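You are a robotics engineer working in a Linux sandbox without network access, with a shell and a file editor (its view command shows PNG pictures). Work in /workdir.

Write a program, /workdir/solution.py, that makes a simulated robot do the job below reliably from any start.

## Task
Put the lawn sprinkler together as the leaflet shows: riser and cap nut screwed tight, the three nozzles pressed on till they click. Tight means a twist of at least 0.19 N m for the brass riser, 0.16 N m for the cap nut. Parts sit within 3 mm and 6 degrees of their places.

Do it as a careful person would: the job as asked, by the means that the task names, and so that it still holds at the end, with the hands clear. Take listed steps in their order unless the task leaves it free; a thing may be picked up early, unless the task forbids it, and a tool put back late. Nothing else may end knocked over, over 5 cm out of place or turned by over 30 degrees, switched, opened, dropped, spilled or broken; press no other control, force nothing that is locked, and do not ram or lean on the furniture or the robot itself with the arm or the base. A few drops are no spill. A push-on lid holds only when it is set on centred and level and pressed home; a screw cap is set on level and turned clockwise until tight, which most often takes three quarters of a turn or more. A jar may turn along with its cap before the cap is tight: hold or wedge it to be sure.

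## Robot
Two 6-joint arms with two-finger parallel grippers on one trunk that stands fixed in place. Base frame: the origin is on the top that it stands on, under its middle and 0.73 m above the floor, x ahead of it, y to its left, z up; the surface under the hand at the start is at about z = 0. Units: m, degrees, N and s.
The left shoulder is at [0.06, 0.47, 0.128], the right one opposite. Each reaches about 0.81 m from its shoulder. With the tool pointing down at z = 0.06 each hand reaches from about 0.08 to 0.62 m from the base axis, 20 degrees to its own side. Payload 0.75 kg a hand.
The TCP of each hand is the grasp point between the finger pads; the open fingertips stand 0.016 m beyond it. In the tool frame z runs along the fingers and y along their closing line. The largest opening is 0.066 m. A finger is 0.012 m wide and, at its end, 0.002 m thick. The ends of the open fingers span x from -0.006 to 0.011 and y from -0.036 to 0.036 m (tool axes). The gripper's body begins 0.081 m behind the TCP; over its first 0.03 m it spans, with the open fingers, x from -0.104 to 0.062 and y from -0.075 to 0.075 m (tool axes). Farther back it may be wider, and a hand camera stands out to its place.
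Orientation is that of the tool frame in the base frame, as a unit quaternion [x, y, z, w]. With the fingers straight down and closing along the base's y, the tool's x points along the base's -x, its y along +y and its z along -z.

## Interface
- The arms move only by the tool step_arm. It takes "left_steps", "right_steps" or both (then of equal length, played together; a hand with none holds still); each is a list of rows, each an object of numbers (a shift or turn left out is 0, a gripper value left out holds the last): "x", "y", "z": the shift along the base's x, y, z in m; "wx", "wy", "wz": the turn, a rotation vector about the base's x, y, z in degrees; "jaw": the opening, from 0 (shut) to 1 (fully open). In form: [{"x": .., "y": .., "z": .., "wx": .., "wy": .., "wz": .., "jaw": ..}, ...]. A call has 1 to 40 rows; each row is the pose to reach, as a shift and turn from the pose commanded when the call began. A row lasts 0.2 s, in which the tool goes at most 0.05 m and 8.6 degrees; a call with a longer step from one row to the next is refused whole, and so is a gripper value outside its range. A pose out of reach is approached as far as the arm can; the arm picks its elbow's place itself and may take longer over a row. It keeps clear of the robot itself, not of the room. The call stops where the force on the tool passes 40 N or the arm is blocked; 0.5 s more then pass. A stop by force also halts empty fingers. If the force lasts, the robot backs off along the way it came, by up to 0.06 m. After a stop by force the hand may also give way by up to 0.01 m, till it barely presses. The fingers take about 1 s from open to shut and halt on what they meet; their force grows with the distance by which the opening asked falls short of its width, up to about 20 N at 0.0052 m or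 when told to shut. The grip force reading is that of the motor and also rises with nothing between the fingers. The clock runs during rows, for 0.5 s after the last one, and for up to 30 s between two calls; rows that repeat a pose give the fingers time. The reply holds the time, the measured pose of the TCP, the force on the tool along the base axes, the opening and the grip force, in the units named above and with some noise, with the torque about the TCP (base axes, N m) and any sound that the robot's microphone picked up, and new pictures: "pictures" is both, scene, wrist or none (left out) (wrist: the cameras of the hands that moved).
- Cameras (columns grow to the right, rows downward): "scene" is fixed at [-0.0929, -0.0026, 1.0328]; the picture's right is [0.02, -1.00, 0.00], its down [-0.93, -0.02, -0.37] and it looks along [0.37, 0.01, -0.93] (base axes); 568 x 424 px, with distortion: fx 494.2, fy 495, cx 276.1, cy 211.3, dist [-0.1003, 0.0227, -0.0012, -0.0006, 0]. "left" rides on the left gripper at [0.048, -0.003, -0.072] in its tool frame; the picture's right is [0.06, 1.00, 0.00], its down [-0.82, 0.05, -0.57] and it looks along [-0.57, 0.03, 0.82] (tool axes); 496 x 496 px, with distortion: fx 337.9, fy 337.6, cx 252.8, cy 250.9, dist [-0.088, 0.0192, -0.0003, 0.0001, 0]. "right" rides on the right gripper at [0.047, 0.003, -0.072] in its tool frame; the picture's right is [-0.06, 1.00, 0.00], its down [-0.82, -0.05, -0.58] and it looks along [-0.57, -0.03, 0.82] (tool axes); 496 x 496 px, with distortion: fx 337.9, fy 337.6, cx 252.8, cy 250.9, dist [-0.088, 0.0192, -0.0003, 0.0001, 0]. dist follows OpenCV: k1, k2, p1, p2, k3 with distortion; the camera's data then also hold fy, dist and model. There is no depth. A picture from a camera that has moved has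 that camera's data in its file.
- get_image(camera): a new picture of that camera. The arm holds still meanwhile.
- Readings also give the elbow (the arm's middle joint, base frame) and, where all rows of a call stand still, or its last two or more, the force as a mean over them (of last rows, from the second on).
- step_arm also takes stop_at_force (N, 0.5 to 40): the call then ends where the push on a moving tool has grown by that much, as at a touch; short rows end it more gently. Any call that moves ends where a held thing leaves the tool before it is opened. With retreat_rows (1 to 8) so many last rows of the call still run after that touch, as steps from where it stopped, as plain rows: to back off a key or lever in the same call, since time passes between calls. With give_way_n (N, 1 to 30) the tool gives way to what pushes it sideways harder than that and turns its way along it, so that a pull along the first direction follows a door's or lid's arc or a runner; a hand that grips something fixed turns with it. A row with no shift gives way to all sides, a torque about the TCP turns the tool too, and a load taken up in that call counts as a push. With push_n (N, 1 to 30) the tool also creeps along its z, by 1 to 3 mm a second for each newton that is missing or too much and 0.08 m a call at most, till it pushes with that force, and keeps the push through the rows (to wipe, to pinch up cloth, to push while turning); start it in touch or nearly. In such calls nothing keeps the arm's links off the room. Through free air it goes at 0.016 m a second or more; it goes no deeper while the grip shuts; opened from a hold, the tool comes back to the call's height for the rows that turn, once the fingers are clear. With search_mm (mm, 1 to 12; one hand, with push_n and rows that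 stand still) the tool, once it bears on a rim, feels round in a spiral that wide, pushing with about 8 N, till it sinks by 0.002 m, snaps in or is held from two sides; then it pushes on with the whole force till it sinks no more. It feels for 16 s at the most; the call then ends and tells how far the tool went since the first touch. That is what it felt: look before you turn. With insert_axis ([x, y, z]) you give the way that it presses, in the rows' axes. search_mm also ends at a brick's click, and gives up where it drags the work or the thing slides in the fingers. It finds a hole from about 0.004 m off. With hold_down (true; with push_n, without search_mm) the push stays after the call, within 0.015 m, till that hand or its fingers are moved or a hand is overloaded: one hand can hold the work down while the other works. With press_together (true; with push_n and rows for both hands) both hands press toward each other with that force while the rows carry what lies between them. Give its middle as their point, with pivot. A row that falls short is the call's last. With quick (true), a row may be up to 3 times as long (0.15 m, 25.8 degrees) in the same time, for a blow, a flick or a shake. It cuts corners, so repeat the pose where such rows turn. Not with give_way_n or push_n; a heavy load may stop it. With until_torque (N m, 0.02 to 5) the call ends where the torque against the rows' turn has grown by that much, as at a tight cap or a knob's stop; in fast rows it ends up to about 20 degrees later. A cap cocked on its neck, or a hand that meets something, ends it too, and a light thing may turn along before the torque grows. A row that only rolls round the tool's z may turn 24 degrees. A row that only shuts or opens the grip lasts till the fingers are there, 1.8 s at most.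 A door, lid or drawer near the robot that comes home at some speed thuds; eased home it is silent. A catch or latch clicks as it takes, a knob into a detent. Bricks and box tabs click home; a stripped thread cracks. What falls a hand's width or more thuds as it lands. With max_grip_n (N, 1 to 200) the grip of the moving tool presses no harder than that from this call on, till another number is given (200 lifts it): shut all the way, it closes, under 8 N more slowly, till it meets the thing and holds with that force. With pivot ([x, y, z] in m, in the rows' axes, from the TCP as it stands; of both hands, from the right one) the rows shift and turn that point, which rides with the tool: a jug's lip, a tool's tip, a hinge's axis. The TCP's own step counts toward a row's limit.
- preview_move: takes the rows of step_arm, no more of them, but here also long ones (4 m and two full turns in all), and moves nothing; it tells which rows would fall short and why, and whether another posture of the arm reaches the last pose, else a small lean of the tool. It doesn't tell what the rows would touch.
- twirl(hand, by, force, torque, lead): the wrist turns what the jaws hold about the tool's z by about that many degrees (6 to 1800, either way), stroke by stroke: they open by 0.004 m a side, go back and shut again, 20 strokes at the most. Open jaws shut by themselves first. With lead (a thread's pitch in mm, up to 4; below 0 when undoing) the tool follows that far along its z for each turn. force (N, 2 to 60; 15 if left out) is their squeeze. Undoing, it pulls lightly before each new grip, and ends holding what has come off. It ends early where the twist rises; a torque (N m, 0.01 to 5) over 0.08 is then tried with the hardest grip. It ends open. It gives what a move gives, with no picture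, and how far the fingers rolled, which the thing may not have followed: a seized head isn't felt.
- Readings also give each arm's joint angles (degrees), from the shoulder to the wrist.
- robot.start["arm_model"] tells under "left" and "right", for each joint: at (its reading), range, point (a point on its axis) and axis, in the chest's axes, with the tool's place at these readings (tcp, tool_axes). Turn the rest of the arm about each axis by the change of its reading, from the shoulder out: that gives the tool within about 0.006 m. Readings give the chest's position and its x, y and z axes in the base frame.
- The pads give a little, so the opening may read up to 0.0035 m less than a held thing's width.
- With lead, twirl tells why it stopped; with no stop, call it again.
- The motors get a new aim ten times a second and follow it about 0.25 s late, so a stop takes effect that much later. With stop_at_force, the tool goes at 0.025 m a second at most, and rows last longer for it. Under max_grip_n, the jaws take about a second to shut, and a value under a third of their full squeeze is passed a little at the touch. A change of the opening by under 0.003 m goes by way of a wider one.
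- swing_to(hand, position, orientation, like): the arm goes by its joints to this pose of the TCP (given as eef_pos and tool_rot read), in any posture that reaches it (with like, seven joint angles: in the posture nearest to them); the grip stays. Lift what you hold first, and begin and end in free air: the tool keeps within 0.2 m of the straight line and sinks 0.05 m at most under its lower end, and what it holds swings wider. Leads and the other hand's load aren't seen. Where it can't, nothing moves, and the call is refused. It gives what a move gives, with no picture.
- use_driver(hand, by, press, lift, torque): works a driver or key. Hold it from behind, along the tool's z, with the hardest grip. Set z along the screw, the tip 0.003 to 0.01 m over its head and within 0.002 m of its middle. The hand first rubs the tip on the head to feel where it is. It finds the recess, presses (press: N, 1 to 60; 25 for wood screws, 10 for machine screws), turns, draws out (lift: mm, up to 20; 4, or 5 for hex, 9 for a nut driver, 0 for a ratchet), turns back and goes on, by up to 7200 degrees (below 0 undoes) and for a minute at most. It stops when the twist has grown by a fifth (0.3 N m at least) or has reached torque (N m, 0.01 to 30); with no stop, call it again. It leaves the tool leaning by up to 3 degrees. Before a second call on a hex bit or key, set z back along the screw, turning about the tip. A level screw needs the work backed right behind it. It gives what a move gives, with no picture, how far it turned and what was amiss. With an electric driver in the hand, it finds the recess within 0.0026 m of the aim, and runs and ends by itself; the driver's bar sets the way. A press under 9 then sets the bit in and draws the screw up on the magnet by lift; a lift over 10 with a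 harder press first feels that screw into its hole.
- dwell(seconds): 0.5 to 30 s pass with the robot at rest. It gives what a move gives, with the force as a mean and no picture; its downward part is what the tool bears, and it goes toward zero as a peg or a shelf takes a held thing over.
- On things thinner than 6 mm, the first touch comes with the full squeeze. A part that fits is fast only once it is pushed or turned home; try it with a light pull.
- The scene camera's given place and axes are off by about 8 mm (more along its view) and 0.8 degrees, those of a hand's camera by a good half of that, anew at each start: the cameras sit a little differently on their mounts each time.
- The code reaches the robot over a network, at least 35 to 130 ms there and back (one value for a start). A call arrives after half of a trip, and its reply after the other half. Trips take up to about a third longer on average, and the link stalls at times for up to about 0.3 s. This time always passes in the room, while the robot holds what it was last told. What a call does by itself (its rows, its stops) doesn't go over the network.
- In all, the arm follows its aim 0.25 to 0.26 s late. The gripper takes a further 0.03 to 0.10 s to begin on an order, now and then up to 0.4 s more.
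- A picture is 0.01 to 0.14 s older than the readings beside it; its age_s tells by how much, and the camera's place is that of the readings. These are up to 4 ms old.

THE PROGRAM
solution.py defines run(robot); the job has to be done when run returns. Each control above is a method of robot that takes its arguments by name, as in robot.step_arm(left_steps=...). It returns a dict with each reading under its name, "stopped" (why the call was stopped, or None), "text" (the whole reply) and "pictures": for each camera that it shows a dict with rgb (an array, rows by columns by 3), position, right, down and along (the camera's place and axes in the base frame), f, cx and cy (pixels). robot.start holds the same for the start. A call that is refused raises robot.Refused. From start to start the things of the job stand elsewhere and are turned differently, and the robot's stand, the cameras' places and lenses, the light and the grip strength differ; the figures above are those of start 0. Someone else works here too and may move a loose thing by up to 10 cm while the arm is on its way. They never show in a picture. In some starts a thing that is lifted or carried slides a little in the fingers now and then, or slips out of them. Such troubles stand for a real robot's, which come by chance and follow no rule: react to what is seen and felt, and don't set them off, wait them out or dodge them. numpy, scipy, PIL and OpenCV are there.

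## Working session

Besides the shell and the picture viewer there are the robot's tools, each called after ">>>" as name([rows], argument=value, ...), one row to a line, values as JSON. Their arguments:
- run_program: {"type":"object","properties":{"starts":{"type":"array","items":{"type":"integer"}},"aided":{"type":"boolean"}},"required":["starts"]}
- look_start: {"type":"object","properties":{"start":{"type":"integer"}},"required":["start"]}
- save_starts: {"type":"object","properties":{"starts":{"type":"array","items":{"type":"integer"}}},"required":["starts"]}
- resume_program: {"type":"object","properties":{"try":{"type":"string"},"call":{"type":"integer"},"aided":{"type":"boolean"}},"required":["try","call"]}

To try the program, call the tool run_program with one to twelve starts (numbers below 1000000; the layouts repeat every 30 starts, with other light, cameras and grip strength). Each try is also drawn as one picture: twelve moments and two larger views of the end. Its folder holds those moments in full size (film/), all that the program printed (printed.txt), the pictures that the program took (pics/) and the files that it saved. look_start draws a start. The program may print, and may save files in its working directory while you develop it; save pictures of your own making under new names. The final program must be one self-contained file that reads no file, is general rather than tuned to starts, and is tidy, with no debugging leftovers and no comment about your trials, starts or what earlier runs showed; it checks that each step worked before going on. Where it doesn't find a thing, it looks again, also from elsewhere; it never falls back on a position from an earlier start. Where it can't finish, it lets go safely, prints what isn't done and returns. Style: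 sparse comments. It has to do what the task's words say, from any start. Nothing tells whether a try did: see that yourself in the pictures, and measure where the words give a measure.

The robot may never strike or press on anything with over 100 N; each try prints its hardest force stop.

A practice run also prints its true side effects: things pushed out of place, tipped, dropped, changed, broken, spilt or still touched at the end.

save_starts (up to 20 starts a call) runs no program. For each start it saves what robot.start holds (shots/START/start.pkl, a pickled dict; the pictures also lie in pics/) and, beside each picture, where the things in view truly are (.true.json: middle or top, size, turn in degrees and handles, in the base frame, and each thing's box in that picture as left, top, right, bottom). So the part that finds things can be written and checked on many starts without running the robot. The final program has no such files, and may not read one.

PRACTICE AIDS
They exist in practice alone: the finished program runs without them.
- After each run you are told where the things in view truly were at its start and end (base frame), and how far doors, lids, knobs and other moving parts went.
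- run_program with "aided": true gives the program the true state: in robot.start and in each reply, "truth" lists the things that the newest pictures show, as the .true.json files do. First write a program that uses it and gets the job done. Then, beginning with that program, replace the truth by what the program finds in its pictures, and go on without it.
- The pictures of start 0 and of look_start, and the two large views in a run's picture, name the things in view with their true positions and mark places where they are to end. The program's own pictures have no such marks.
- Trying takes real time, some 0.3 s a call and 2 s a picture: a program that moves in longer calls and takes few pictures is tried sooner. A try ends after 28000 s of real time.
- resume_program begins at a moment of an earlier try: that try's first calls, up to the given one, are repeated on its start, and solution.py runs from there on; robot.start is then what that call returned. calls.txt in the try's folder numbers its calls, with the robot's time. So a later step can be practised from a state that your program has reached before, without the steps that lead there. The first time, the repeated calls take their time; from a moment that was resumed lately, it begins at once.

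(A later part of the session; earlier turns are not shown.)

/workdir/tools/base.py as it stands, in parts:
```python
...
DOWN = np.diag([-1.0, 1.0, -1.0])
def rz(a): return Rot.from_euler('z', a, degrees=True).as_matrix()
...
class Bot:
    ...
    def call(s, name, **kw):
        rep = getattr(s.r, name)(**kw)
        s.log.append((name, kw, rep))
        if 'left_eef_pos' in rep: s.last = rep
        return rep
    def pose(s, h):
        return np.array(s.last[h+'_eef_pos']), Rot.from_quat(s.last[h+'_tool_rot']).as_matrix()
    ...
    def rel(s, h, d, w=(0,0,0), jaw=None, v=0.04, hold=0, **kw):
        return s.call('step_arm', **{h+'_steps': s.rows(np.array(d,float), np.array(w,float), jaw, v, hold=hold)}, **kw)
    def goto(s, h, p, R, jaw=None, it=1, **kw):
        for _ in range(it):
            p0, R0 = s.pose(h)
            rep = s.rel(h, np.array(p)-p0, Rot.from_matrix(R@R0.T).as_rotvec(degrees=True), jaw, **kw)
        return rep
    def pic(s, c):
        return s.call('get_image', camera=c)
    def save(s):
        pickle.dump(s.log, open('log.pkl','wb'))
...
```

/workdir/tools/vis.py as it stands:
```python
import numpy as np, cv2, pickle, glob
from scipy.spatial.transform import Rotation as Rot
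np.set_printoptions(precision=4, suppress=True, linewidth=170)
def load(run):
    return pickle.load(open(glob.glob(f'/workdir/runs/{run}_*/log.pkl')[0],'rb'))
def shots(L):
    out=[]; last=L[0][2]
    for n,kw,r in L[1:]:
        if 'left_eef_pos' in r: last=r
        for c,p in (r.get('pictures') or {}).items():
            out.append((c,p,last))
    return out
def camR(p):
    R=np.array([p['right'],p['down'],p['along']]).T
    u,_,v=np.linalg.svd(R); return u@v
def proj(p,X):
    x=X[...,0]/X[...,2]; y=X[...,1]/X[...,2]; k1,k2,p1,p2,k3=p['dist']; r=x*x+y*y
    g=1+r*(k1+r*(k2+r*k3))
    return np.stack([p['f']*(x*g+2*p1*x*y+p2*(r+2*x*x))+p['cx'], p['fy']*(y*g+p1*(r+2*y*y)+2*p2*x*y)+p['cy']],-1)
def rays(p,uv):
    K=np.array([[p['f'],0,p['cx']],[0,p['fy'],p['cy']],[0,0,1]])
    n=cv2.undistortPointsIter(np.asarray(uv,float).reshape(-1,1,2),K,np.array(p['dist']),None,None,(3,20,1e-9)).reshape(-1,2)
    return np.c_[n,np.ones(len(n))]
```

View /workdir/view/a.png

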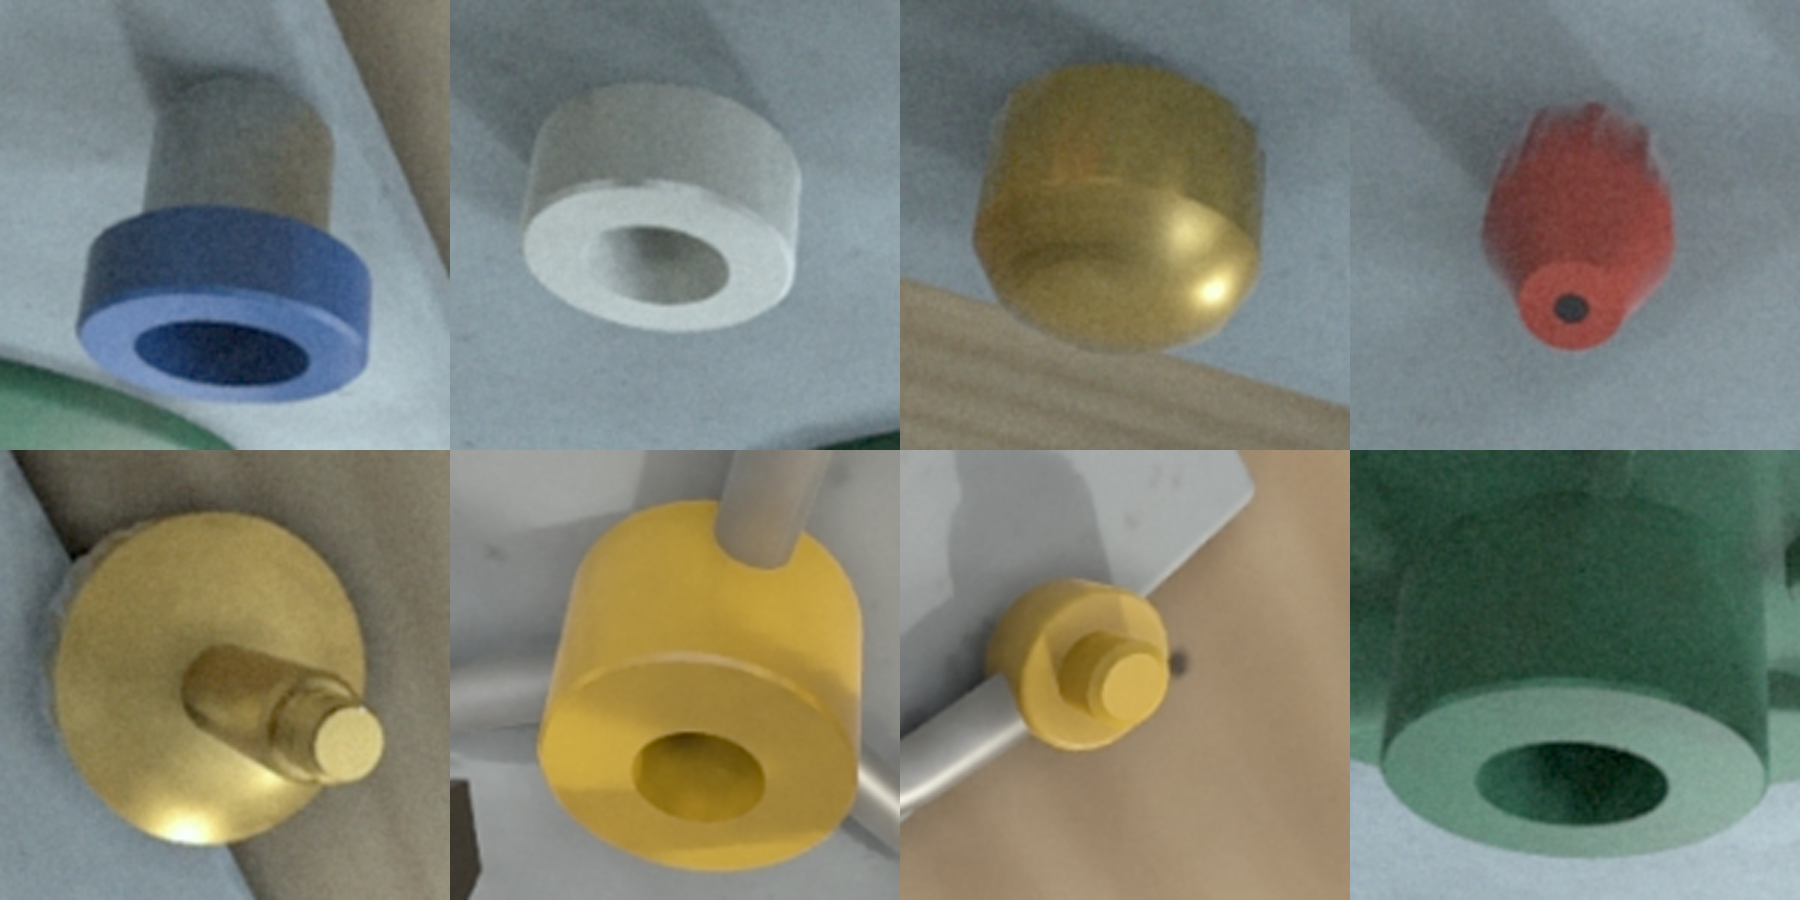

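```bash
cd /workdir; cat >> tools/vis.py <<'E'

def unit(v): return v/np.linalg.norm(v,axis=-1,keepdims=True)
class Shape:
    """Body of revolution: profile (r, z) in mm, counter-clockwise; creases: indices of sharp corners."""
    def __init__(s, prof, creases=(), skip=()):
        s.p=np.array(prof,float)/1000; s.creases=set(creases); s.skip=set(skip)
        e=np.roll(s.p,-1,0)-s.p; s.len=np.linalg.norm(e,axis=1); s.n=np.c_[e[:,1],-e[:,0]]/s.len[:,None]
        s.z0=s.p[:,1].min(); s.size=np.hypot(2*s.p[:,0].max(),np.ptp(s.p[:,1])); s.k=1e4
        q=np.round((s.p-[0,s.z0])*s.k).astype(np.int32)+[0,4]
        q[:,0][s.p[:,0]==0]=-10
        m=np.zeros((q[:,1].max()+5,q[:,0].max()+5),np.uint8); cv2.fillPoly(m,[q.astype(np.int32)],1)
        s.mask=cv2.erode(m,np.ones((5,5),np.uint8))>0
    def hits(s,X,D,reach):
        t=np.linspace(0,1,48)[1:]**1.5*reach
        Y=X[:,None]+D[:,None]*t[:,None]
        i=np.clip((Y[...,2]-s.z0)*s.k+4.5,0,s.mask.shape[0]-1).astype(int)
        j=np.minimum(np.hypot(Y[...,0],Y[...,1])*s.k+.5,s.mask.shape[1]-1).astype(int)
        return s.mask[i,j].any(1)
    def contour(s,c,a,step):
        h=-c@a; v=-c-h*a; d=np.linalg.norm(v); e1=v/d; B=np.array([e1,np.cross(a,e1),a])
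        X=[];T=[];K=[];I=[]
        for i,(r,z) in enumerate(s.p):
            if r>0 and i not in s.skip:
                m=max(12,int(2*np.pi*r/step)); f=(np.arange(m)+.5)*2*np.pi/m
                f0,f1=[s.n[j,0]*(d*np.cos(f)-r)+s.n[j,1]*(h-z)>0 for j in (i-1,i)]
                convex=s.n[i-1,0]*s.n[i,1]-s.n[i-1,1]*s.n[i,0]>0
                sil=(f0^f1)&convex; ok=sil|(f0&f1&(i in s.creases)); f=f[ok]
                X.append(np.c_[r*np.cos(f),r*np.sin(f),f*0+z]); T.append(np.c_[-np.sin(f),np.cos(f),f*0]); K.append(sil[ok]); I.append(f*0+i)
            nr,nz=s.n[i]; r1,z1=s.p[(i+1)%len(s.p)]
            if nr>0.05 and i+100 not in s.skip:
                cf=(nr*r-nz*(h-z))/(nr*d)
                if abs(cf)<1:
                    m=max(1,int(s.len[i]*d/np.hypot(d,h)/step+.5)); t=(np.arange(m)+.5)/m
                    for sg in (1,-1):
                        sf=sg*np.sqrt(1-cf*cf); rr=r+(r1-r)*t
                        X.append(np.c_[rr*cf,rr*sf,z+(z1-z)*t]); T.append(np.tile([(r1-r)*cf,(r1-r)*sf,z1-z],(m,1))); K.append(t>-1); I.append(t*0+i+100)
        X=np.vstack(X);T=unit(np.vstack(T));K=np.concatenate(K);I=np.concatenate(I).astype(int)
        D=unit([d,0,h]-X); ok=~s.hits(X,D,s.size)
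        X,T,K,D,I=X[ok],T[ok],K[ok],D[ok],I[ok]
        return X@B,T@B,K&~s.hits(X,-D,s.size),I
def normals(p,P,T):
    uv=proj(p,P); t=unit(proj(p,P+T*1e-4)-uv); return uv,np.c_[t[:,1],-t[:,0]]
def profile(img,uv,n,L):
    s=np.arange(-L-1,L+1.01,0.5)
    q=(uv[:,None]+n[:,None]*s[:,None]).astype(np.float32); t=np.c_[-n[:,1],n[:,0]][:,None].astype(np.float32)
    v=sum(cv2.remap(img,q+k*t,None,cv2.INTER_LINEAR,borderMode=cv2.BORDER_REPLICATE) for k in (-1.5,0,1.5))/3
    return s[2:-2],(v[:,4:]-v[:,:-4])
def peaks(s,g,sig):
    w=g*np.exp(-0.5*(s/sig)**2)
    loc=np.zeros_like(g,bool); loc[:,1:-1]=(g[:,1:-1]>=g[:,:-2])&(g[:,1:-1]>g[:,2:])
    j=np.argmax(w*loc,1); ok=j>0; j=np.clip(j,1,len(s)-2); i=np.arange(len(g))
    a,b,c=g[i,j-1],g[i,j],g[i,j+1]
    return s[j]+0.5*np.clip(0.5*(a-c)/np.minimum(a-2*b+c,-1e-9),-.5,.5),b*ok
def prep(p):
    return cv2.GaussianBlur(np.log(p['rgb'].astype(np.float32)+12),(0,0),0.7)
def fingermask(p):
    g=cv2.GaussianBlur(p['rgb'].max(2),(0,0),1.5); s=cv2.GaussianBlur(p['rgb'].max(2)-p['rgb'].min(2),(0,0),1.5)
    m=((g<62)&(s<14)).astype(np.uint8); m=cv2.morphologyEx(m,cv2.MORPH_OPEN,np.ones((5,5),np.uint8))
    n,lab=cv2.connectedComponents(m); keep=set(lab[280:,2])|set(lab[280:,-3]); keep.discard(0)
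    return cv2.dilate(np.isin(lab,list(keep)).astype(np.uint8),np.ones((11,11),np.uint8))>0
def fit(p,shape,c,a,Ls=(14,8,5,3,2,2),mask=None,prior=None,feat=None):
    img=prep(p); c0,a0=c.copy(),a.copy()
    for L in Ls:
        X,T,K,I=shape.contour(c,a,np.linalg.norm(c)/p['f']*4)
        uv,n=normals(p,X+c,T); ok=(uv>4).all(1)&(uv<491).all(1)
        if mask is not None: ok[ok]&=~mask[uv[ok,1].astype(int),uv[ok,0].astype(int)]
        X,uv,n,K,I=X[ok],uv[ok],n[ok],K[ok],I[ok]
        s,g=profile(img,uv,n,L); lum=g.mean(2); chrom=np.linalg.norm(g-lum[...,None],axis=2)
        sc=np.where(K[:,None],np.hypot(0.15*lum,chrom),np.hypot(lum,2*chrom))
        off,st=peaks(s,sc,L*0.8)
        w0=np.clip((st-0.02)/0.06,0,1)
        u=unit(np.cross(a,[1,0,0.01])); v=np.cross(a,u); P=X+c
        J=np.stack([((proj(p,P+1e-5*d)-uv)*n).sum(1)/1e-5 for d in (*np.eye(3),np.cross(u,X),np.cross(v,X))],1)
        x=np.zeros(5); pr=np.array(prior or [0.02,0.02,0.02,0.1,0.1]); wv=np.cross(a,a0); x0=np.r_[c0-c,wv@u,wv@v]
        for k in range(6):
            r=off-J@x; w=w0/(1+(r/max(0.6,L*0.6**(k+1)))**2)**2
            H=J.T@(J*w[:,None])+np.diag(1/pr**2); x=np.linalg.solve(H,J.T@(w*off)+x0/pr**2)
        c=c+x[:3]; a=Rot.from_rotvec(x[3]*u+x[4]*v).apply(a)
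    return c,a,dict(uv=uv,n=n,off=off,w=w,r=r,I=I,K=K,cov=np.linalg.inv(H),X=X,st=st)
def draw(p,info,sc=2,box=None):
    im=np.clip((p['rgb'][:,:,::-1]/255.)**0.7*255,0,255).astype(np.uint8); im=cv2.resize(im,None,fx=sc,fy=sc,interpolation=cv2.INTER_CUBIC)
    for i in (info if isinstance(info,list) else [info]):
        for q,w in zip(i['uv'],i['w']):
            cv2.circle(im,tuple(np.round(((q+.5)*sc-.5)*16).astype(int)),16,(0,255,0) if w>0.3 else (0,0,255),-1,cv2.LINE_AA,4)
    if box is not None: im=im[box[1]*sc:box[3]*sc,box[0]*sc:box[2]*sc]
    return im
def grid(ims,cols,f='/workdir/view/a.png'):
    ims=list(ims)
    while len(ims)%cols: ims.append(ims[0]*0)
    cv2.imwrite(f,np.vstack([np.hstack(ims[i:i+cols]) for i in range(0,len(ims),cols)]))
E
cat > /tmp/t.py <<'E'
import sys; sys.path.insert(0,'/workdir/tools')
from vis import *
S=shots(load('005'))
def foot(R0=82,zr=4,rb=21,rh=10,top=44): return Shape([(0,0),(R0,0),(R0,zr),(rb,24),(rb,top),(rh,top),(rh,20),(0,20)],creases=(4,5),skip=(3,6))
F=foot(); ims=[]
for i in (12,14,15,16,22,23,24,25,26,27,28,29):
    cn,p,l=S[i]; R=camR(p); c=R.T@([0.365,0.03,0.012]-p['position']); a=R.T@[0,0,1.]
    m=fingermask(p)
    c1,a1,info=fit(p,F,c,a,(30,24,20,14,8,5,3,2,2),m)
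    print(i,cn,(R@(c1-c))*1000,np.degrees(R@a1)[:2],[(k,round(float(np.average(info['r'][info['I']==k],weights=info['w'][info['I']==k]+1e-9)),2),round(info['w'][info['I']==k].mean(),2)) for k in set(info['I'].tolist())])
    ims.append(draw(p,info,1,(0,0,496,380)))
grid(ims,4)
E
python3 /tmp/t.py | sed 's/np.float64//g'
```

```text
12 right [-4.147  -0.4059  2.0487] [ 3.8571 -2.4112] [(2, -0.01, (0.81)), (4, 0.07, (0.27)), (5, 0.12, (0.19)), (103, -0.01, (0.25))]
14 right [-6.4449 -1.5726  1.2002] [ 3.1385 -1.8167] [(2, -0.01, (0.82)), (4, 0.11, (0.37)), (5, -0.27, (0.49)), (103, 0.15, (0.37))]
15 right [-3.9646 -3.0868  1.332 ] [ 3.236  -1.6304] [(1, 0.22, (0.66)), (2, -0.03, (0.78)), (4, 0.01, (0.29)), (101, 0.23, (0.77)), (5, -0.14, (0.4)), (103, 0.03, (0.48))]
16 right [-2.9579 -1.0331  1.9975] [ 2.9257 -2.5095] [(1, 0.11, (0.74)), (2, -0.02, (0.82)), (4, 0.1, (0.24)), (101, 0.25, (0.7)), (5, -0.19, (0.59)), (103, 0.02, (0.32))]
22 left [-2.9422 -9.0009 -9.3851] [6.9568 4.3749] [(2, 0.0, (0.39)), (4, 0.04, (0.1)), (5, 0.02, (0.11)), (103, -0.24, (0.08))]
23 left [ -9.1815 -10.5757  -7.4379] [0.3916 2.7475] [(2, -0.02, (0.85)), (4, 0.19, (0.48)), (5, 0.05, (0.36)), (103, -0.02, (0.43))]
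24 left [ -2.9186 -10.8069  -8.1523] [6.8613 6.2382] [(2, 0.01, (0.61)), (4, -0.08, (0.12)), (5, 0.01, (0.18)), (103, 0.27, (0.16))]
25 left [-2.144  -8.4575 -7.3588] [5.7115 5.8117] [(2, 0.01, (0.54)), (4, -0.14, (0.08)), (5, 0.19, (0.14)), (103, 0.25, (0.02))]
26 left [-7.9839 -5.9653 -7.5848] [0.3941 2.6403] [(2, -0.01, (0.84)), (4, 0.11, (0.33)), (5, -0.33, (0.26)), (103, 0.22, (0.52))]
27 left [-5.8808 -7.5493 -7.6571] [0.0326 2.5382] [(2, -0.01, (0.83)), (4, 0.15, (0.5)), (5, -0.22, (0.45)), (103, 0.18, (0.77))]
28 left [-2.0086 -8.7576 -1.8698] [-1.4282  2.7055] [(2, -0.03, (0.5)), (4, 0.02, (0.25)), (5, -0.09, (0.62)), (103, -0.17, (0.63))]
29 left [-10.4959 -12.7218  -6.6718] [0.3225 2.9267] [(1, 0.05, (0.95)), (2, -0.02, (0.84)), (4, 0.11, (0.7)), (101, 0.05, (0.93)), (5, 0.04, (0.33)), (103, 0.09, (0.81))]
```

View /workdir/view/a.png

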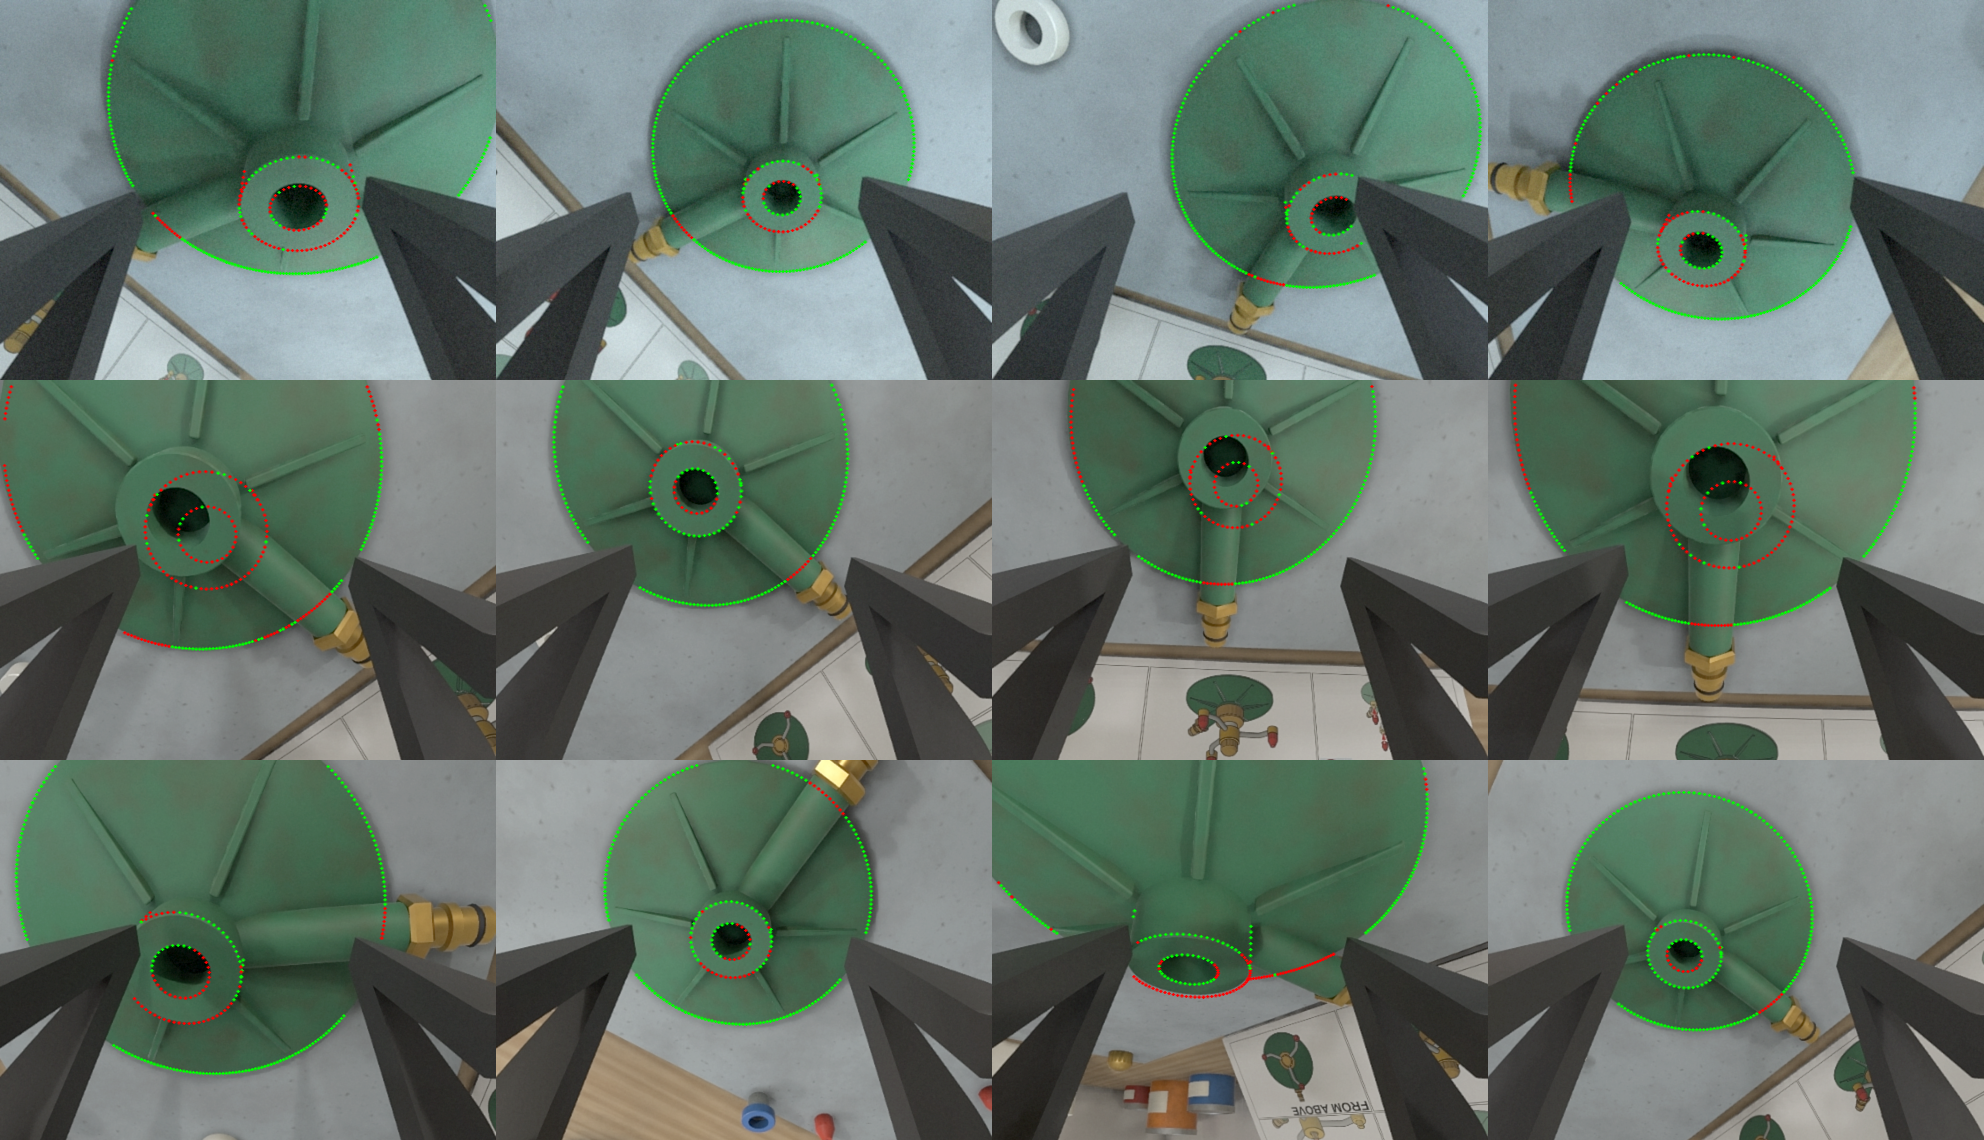

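```bash
cd /workdir; cat >> tools/vis.py <<'E'
def fit_dims(views,fn,par,sig,iters=5,Ls=(5,3,2)):
    """views: [p,c,a,mask,prior]; fn(**par)->Shape; sig: free dims with their prior sigma (mm)."""
    keys=list(sig); par=dict(par); p0=dict(par)
    for it in range(iters):
        sh=fn(**par); dP=[]
        for k in keys:
            q=dict(par); q[k]+=0.01; dP.append((fn(**q).p-sh.p)*100)
        H=np.diag([1/sig[k]**2 for k in keys]); b=np.array([(p0[k]-par[k])/sig[k]**2 for k in keys]); infos=[]
        for v in views:
            p,c,a,m,pr=v[:5]
            c,a,info=fit(p,sh,c,a,Ls,m,pr); v[1]=c; v[2]=a; infos.append(info)
            X,T,K,I=sh.contour(c,a,np.linalg.norm(c)/p['f']*3)
            uv,n=normals(p,X+c,T); ok=(uv>4).all(1)&(uv<491).all(1)
            if m is not None: ok[ok]&=~m[uv[ok,1].astype(int),uv[ok,0].astype(int)]
            X,uv,n,K,I=X[ok],uv[ok],n[ok],K[ok],I[ok]
            L=4 if it<iters-2 else 2.5
            s,g=profile(prep(p),uv,n,L); lum=g.mean(2); chrom=np.linalg.norm(g-lum[...,None],axis=2)
            off,st=peaks(s,np.where(K[:,None],np.hypot(0.15*lum,chrom),np.hypot(lum,2*chrom)),L*.8)
            w=np.clip((st-0.02)/0.06,0,1)/(1+(off/(L*.5))**2)**2/0.25
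            z=X@a; rad=X-z[:,None]*a; r=np.linalg.norm(rad,axis=1); rad/=r[:,None]
            i0=I%100; i1=(i0+1)%len(sh.p); t=np.where(I>=100,np.hypot(r-sh.p[i0,0],z-sh.p[i0,1])/sh.len[i0],0)[:,None]
            u=unit(np.cross(a,[1,0,0.01])); vv=np.cross(a,u); P=X+c
            ds=[*np.eye(3),np.cross(u,X),np.cross(vv,X)]
            for d in dP:
                e=d[i0]*(1-t)+d[i1]*t; ds.append(rad*e[:,:1]+a*e[:,1:])
            J=np.stack([((proj(p,P+1e-4*d)-uv)*n).sum(1)/1e-4 for d in ds],1)
            A=J.T@(J*w[:,None]); bb=J.T@(w*off); A[:5,:5]+=np.diag(1/np.array(pr or [1,1,1,1,1.])**2)/0.25
            G=A[5:,:5]@np.linalg.inv(A[:5,:5]); H=H+A[5:,5:]-G@A[:5,5:]; b=b+bb[5:]-G@bb[:5]
        x=np.linalg.solve(H,b)
        for k,d in zip(keys,x): par[k]+=d
    print({k:(round(float(par[k]),2),round(float(s),2)) for k,s in zip(keys,np.sqrt(np.diag(np.linalg.inv(H))))})
    return par,infos
E
cat > /tmp/t.py <<'E'
import sys; sys.path.insert(0,'/workdir/tools')
from vis import *
S=shots(load('005'))
def foot(R0=82,zr=4,rb=21,rh=10,top=44): return Shape([(0,0),(R0,0),(R0,zr),(rb,24),(rb,top),(rh,top),(rh,20),(0,20)],creases=(4,5),skip=(3,6))
V=[]; ids=(12,13,14,15,16,22,23,24,25,26,27,28,29)
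for i in ids:
    cn,p,l=S[i]; R=camR(p)
    dc,da=([-4,-1.5,1.5],[3.2,-2,57.3]) if cn=='right' else ([-8,-10,-7],[0.3,2.7,57.3])
    c=R.T@([0.365,0.03,0.012]-p['position']+np.array(dc)/1000); a=unit(R.T@da)
    m=fingermask(p)
    c1,a1,info=fit(p,foot(),c,a,(20,20,14,8,5,3,2,2),m,[.02,.02,.02,.002,.002])
    V.append([p,c1,a1,m,None])
par,infos=fit_dims(V,foot,dict(R0=82,zr=4,rb=21,rh=10,top=44),dict(zr=2,rb=2,rh=2,top=2),8)
for i,v in zip(ids,V):
    cn,p,l=S[i]; R=camR(p); c=R.T@([0.365,0.03,0.012]-p['position'])
    print(i,cn,(R@(v[1]-c))*1000,np.degrees(R@v[2])[:2],l[cn+'_joint angles'])
grid([draw(v[0],i,1,(0,0,496,320)) for v,i in zip(V,infos)][:12],4)
E
python3 /tmp/t.py | sed 's/np.float64//g'
```

```text
{'zr': (4.21, 0.85), 'rb': (20.9, 0.01), 'rh': (10.38, 0.01), 'top': (42.84, 0.84)}
12 right [-4.0106 -0.2607  1.8888] [ 4.0018 -2.2665] [57.0, 38.5, 0.0, 58.8, -0.2, 72.3, 0.1]
13 right [-3.6244 -4.202   3.0211] [ 3.5211 -2.3448] [57.0, 25.4, 0.0, 91.4, -0.2, 28.1, 0.5]
14 right [-6.4213 -1.5224  1.1842] [ 3.2577 -1.565 ] [57.1, 44.2, 0.0, 36.4, 0.1, 99.5, -0.1]
15 right [-3.8762 -3.0487  1.3166] [ 3.4985 -1.4193] [57.3, 39.6, 0.0, 50.9, -0.4, 89.9, 37.5]
16 right [-2.9252 -0.992   2.1464] [ 2.9132 -2.12  ] [56.8, 39.9, 0.0, 50.3, 0.4, 90.2, -43.6]
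22 left [-8.9609 -8.6599 -7.4387] [0.5178 2.4794] [53.4, 43.7, 0.0, 49.2, 0.3, 87.4, 0.2]
23 left [ -9.0925 -10.841   -7.5106] [0.5185 2.2417] [53.8, 43.3, 0.0, 40.4, -0.1, 96.3, 0.9]
24 left [ -7.8469 -13.1823  -7.5792] [0.6906 2.7436] [53.9, 43.8, 0.0, 39.7, -0.4, 97.0, 53.8]
25 left [ -7.4275 -11.0306  -6.8889] [0.5667 2.746 ] [53.5, 42.8, 0.0, 50.9, 0.1, 86.4, 53.4]
26 left [-7.9906 -6.1606 -7.6801] [0.3251 2.3803] [53.4, 44.3, 0.0, 50.1, 0.2, 87.2, -46.7]
27 left [-5.9419 -7.652  -7.6499] [-0.2176  2.3133] [53.3, 43.6, 0.0, 39.7, 0.4, 96.8, -96.9]
28 left [-1.9156 -8.9814 -1.9086] [-0.7238  1.8787] [54.4, 17.3, 0.0, 104.8, -3.5, 23.1, 4.6]
29 left [-10.4563 -12.7699  -6.4346] [0.5264 2.4902] [53.5, 28.9, 0.0, 62.8, 0.1, 88.1, 0.6]
```

```bash
cd /workdir; cat > exp3.py <<'E'
def run(robot):
    b = Bot(robot)
    try:
        h='left'
        b.goto('right',[0.25,-0.3,0.25],DOWN)
        b.goto(h,[0.35,0.055,0.15],rz(-53)@DOWN,it=2)
        p0,R0=b.pose(h); cmd=np.zeros(6)
        u=rz(-53)
        def show(tag):
            p,R=b.pose(h)
            print(tag,'cmd',cmd.round(1),'got',np.r_[u.T@(p-p0)*1000,u.T@Rot.from_matrix(R@R0.T).as_rotvec(degrees=True)].round(1),b.last[h+'_joint angles'],b.last[h+'_ft_force'])
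        b.pic(h)
        for ax in (1,0,2,3,4,5):
            for k,d in enumerate([1,1,1,1,2,2,-1,-1,-1,-1,-2,-2,-2,-2,-4,8]):
                v=np.zeros(6); v[ax]=d*(1 if ax<3 else 0.7); cmd+=v
                b.rel(h,u@v[:3]/1000,u@v[3:]); show(ax)
                if k in (5,9,14,15): b.pic(h)
        for k in range(3):
            b.call('dwell',seconds=1); show('dwell')
    finally:
        b.save()
E
cat tools/base.py exp3.py > solution.py
```

```text
(no output)
```

>>> run_program(starts=[0])

```text
start 0: the program ran to its end; ended at 87 s after 127 calls; force stops 0; side effects: none; picture: runs/006_start0/film.png
truly, at the start (base frame, m): grit screen middle [0.236, -0.08, 0.026], turned 121.0 degrees; bearing bush middle [0.352, -0.125, 0.018], turned 152.0 degrees; three-arm rotor middle [0.32, 0.347, 0.024], turned 44.0 degrees; brass riser middle [0.203, -0.244, 0.046], turned -98.0 degrees; cap nut middle [0.457, -0.284, 0.023], turned 177.0 degrees; arm nozzle middle [0.365, -0.244, 0.024], turned 70.0 degrees; arm nozzle middle [0.409, -0.347, 0.012], turned -146.0 degrees; arm nozzle middle [0.249, -0.147, 0.024], turned -169.0 degrees; sprinkler foot middle [0.384, 0.03, 0.034], turned -90.0 degrees; grey work board middle [0.365, 0.03, 0.006], turned -90.0 degrees; leaflet middle [0.621, 0.044, 0.133], turned -91.0 degrees; washing basket middle [0.325, -0.53, 0.043], turned -90.0 degrees; blue t-shirt middle [0.333, -0.553, 0.048], its own corners (two of the hem, then the upper outer ends) [[0.427, -0.544, 0.008], [0.323, -0.572, 0.006], [0.414, -0.424, 0.016], [0.402, -0.612, 0.005]], the middle of its top edge [0.223, -0.52, 0.009], 12% lying open
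truly, at the end (base frame, m): grit screen middle [0.236, -0.08, 0.026], turned 121.0 degrees; bearing bush middle [0.352, -0.125, 0.018], turned 152.0 degrees; three-arm rotor middle [0.32, 0.347, 0.024], turned 44.0 degrees; brass riser middle [0.203, -0.244, 0.046], turned -98.0 degrees; cap nut middle [0.457, -0.284, 0.023], turned 177.0 degrees; arm nozzle middle [0.365, -0.244, 0.024], turned 70.0 degrees; arm nozzle middle [0.409, -0.347, 0.012], turned -146.0 degrees; arm nozzle middle [0.249, -0.147, 0.024], turned -169.0 degrees; sprinkler foot middle [0.384, 0.03, 0.034], turned -90.0 degrees; grey work board middle [0.365, 0.03, 0.006], turned -90.0 degrees; leaflet middle [0.621, 0.044, 0.133], turned -91.0 degrees; washing basket middle [0.325, -0.53, 0.043], turned -90.0 degrees; blue t-shirt middle [0.333, -0.553, 0.048], its own corners (two of the hem, then the upper outer ends) [[0.427, -0.544, 0.008], [0.323, -0.572, 0.006], [0.414, -0.424, 0.016], [0.402, -0.612, 0.005]], the middle of its top edge [0.223, -0.52, 0.009], 12% lying open

5 cmd [ 0.   0.   0.  -0.  -0.   0.7] got [ 0.5  0.5 -2.9  0.3  0.2  0.5] [55.2, 31.5, 0.0, 59.8, -0.1, 89.4, 2.4] [-0.1, 1.7, 1.6]
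5 cmd [ 0.   0.   0.  -0.  -0.   1.4] got [ 0.4  0.4 -3.   0.3  0.2  1.1] [55.2, 31.5, 0.0, 59.8, -0.1, 89.3, 3.0] [-7.9, 10.4, -3.0]
5 cmd [ 0.   0.   0.  -0.  -0.   2.1] got [ 0.2  0.5 -2.6  0.3  0.2  2.2] [55.2, 31.5, 0.0, 59.7, -0.1, 89.5, 4.0] [-9.5, 12.4, -3.2]
5 cmd [ 0.   0.   0.  -0.  -0.   2.8] got [ 0.4  0.4 -2.4  0.3  0.2  2.6] [55.2, 31.5, 0.0, 59.6, -0.1, 89.6, 4.4] [-9.6, 13.4, -4.3]
5 cmd [ 0.   0.   0.  -0.  -0.   4.2] got [ 0.6  0.4 -2.5  0.3  0.2  3.8] [55.2, 31.6, 0.0, 59.5, -0.1, 89.6, 5.8] [-7.5, 11.1, -3.1]
5 cmd [ 0.   0.   0.  -0.  -0.   5.6] got [ 0.7  0.4 -2.5  0.4  0.2  5.2] [55.2, 31.6, 0.0, 59.5, -0.1, 89.6, 7.1] [-5.2, 6.6, -1.5]
5 cmd [ 0.   0.   0.  -0.  -0.   4.9] got [ 0.7  0.5 -2.5  0.3  0.2  4.8] [55.2, 31.6, 0.0, 59.5, -0.1, 89.6, 6.7] [-5.1, 7.2, -1.8]
5 cmd [ 0.   0.   0.  -0.  -0.   4.2] got [ 0.8  0.4 -2.5  0.3  0.2  4.5] [55.2, 31.6, 0.0, 59.4, -0.1, 89.6, 6.4] [-5.7, 7.0, -2.9]
5 cmd [ 0.   0.   0.  -0.  -0.   3.5] got [ 0.8  0.4 -2.5  0.3  0.2  3.5] [55.2, 31.6, 0.0, 59.4, -0.1, 89.6, 5.5] [-5.4, 6.9, -2.2]
5 cmd [ 0.   0.   0.  -0.  -0.   2.8] got [ 0.9  0.3 -2.5  0.3  0.2  3.1] [55.2, 31.6, 0.0, 59.4, -0.1, 89.6, 4.9] [-6.5, 7.5, -2.3]
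5 cmd [ 0.   0.   0.  -0.  -0.   1.4] got [ 0.9  0.3 -2.5  0.3  0.2  1.6] [55.2, 31.7, 0.0, 59.4, -0.1, 89.6, 3.5] [-1.1, 2.3, 0.1]
5 cmd [ 0.  0.  0. -0. -0. -0.] got [ 0.9  0.3 -2.6  0.3  0.2  0.3] [55.2, 31.7, 0.0, 59.4, 0.0, 89.6, 2.1] [-6.6, 7.4, -2.2]
5 cmd [ 0.   0.   0.  -0.  -0.  -1.4] got [ 1.   0.4 -2.6  0.3  0.2 -1.3] [55.2, 31.7, 0.0, 59.4, 0.0, 89.6, 0.6] [-5.3, 8.6, -2.0]
5 cmd [ 0.   0.   0.  -0.  -0.  -2.8] got [ 1.   0.4 -2.6  0.2  0.3 -2.6] [55.2, 31.7, 0.0, 59.4, 0.0, 89.6, -0.7] [-2.0, 2.6, 0.6]
5 cmd [ 0.   0.   0.  -0.  -0.  -5.6] got [ 1.2  0.2 -2.6  0.2  0.2 -5.3] [55.2, 31.7, 0.0, 59.4, 0.0, 89.6, -3.5] [1.6, -3.2, 4.2]
5 cmd [ 0.  0.  0. -0. -0. -0.] got [ 1.1  0.3 -2.7  0.3  0.2 -0.3] [55.2, 31.7, 0.0, 59.4, 0.0, 89.6, 1.6] [0.0, -0.9, 1.9]
dwell cmd [ 0.  0.  0. -0. -0. -0.] got [ 1.1  0.3 -2.9  0.2  0.2 -0.3] [55.2, 31.7, 0.0, 59.4, 0.0, 89.6, 1.6] [0.0, -0.2, 2.0]
dwell cmd [ 0.  0.  0. -0. -0. -0.] got [ 1.1  0.3 -3.   0.2  0.2 -0.3] [55.2, 31.7, 0.0, 59.4, 0.0, 89.6, 1.6] [-0.1, 0.3, 0.8]
dwell cmd [ 0.  0.  0. -0. -0. -0.] got [ 1.   0.4 -3.1  0.3  0.3 -0.3] [55.2, 31.7, 0.0, 59.4, 0.0, 89.6, 1.6] [-0.9, 0.3, 1.1]
```

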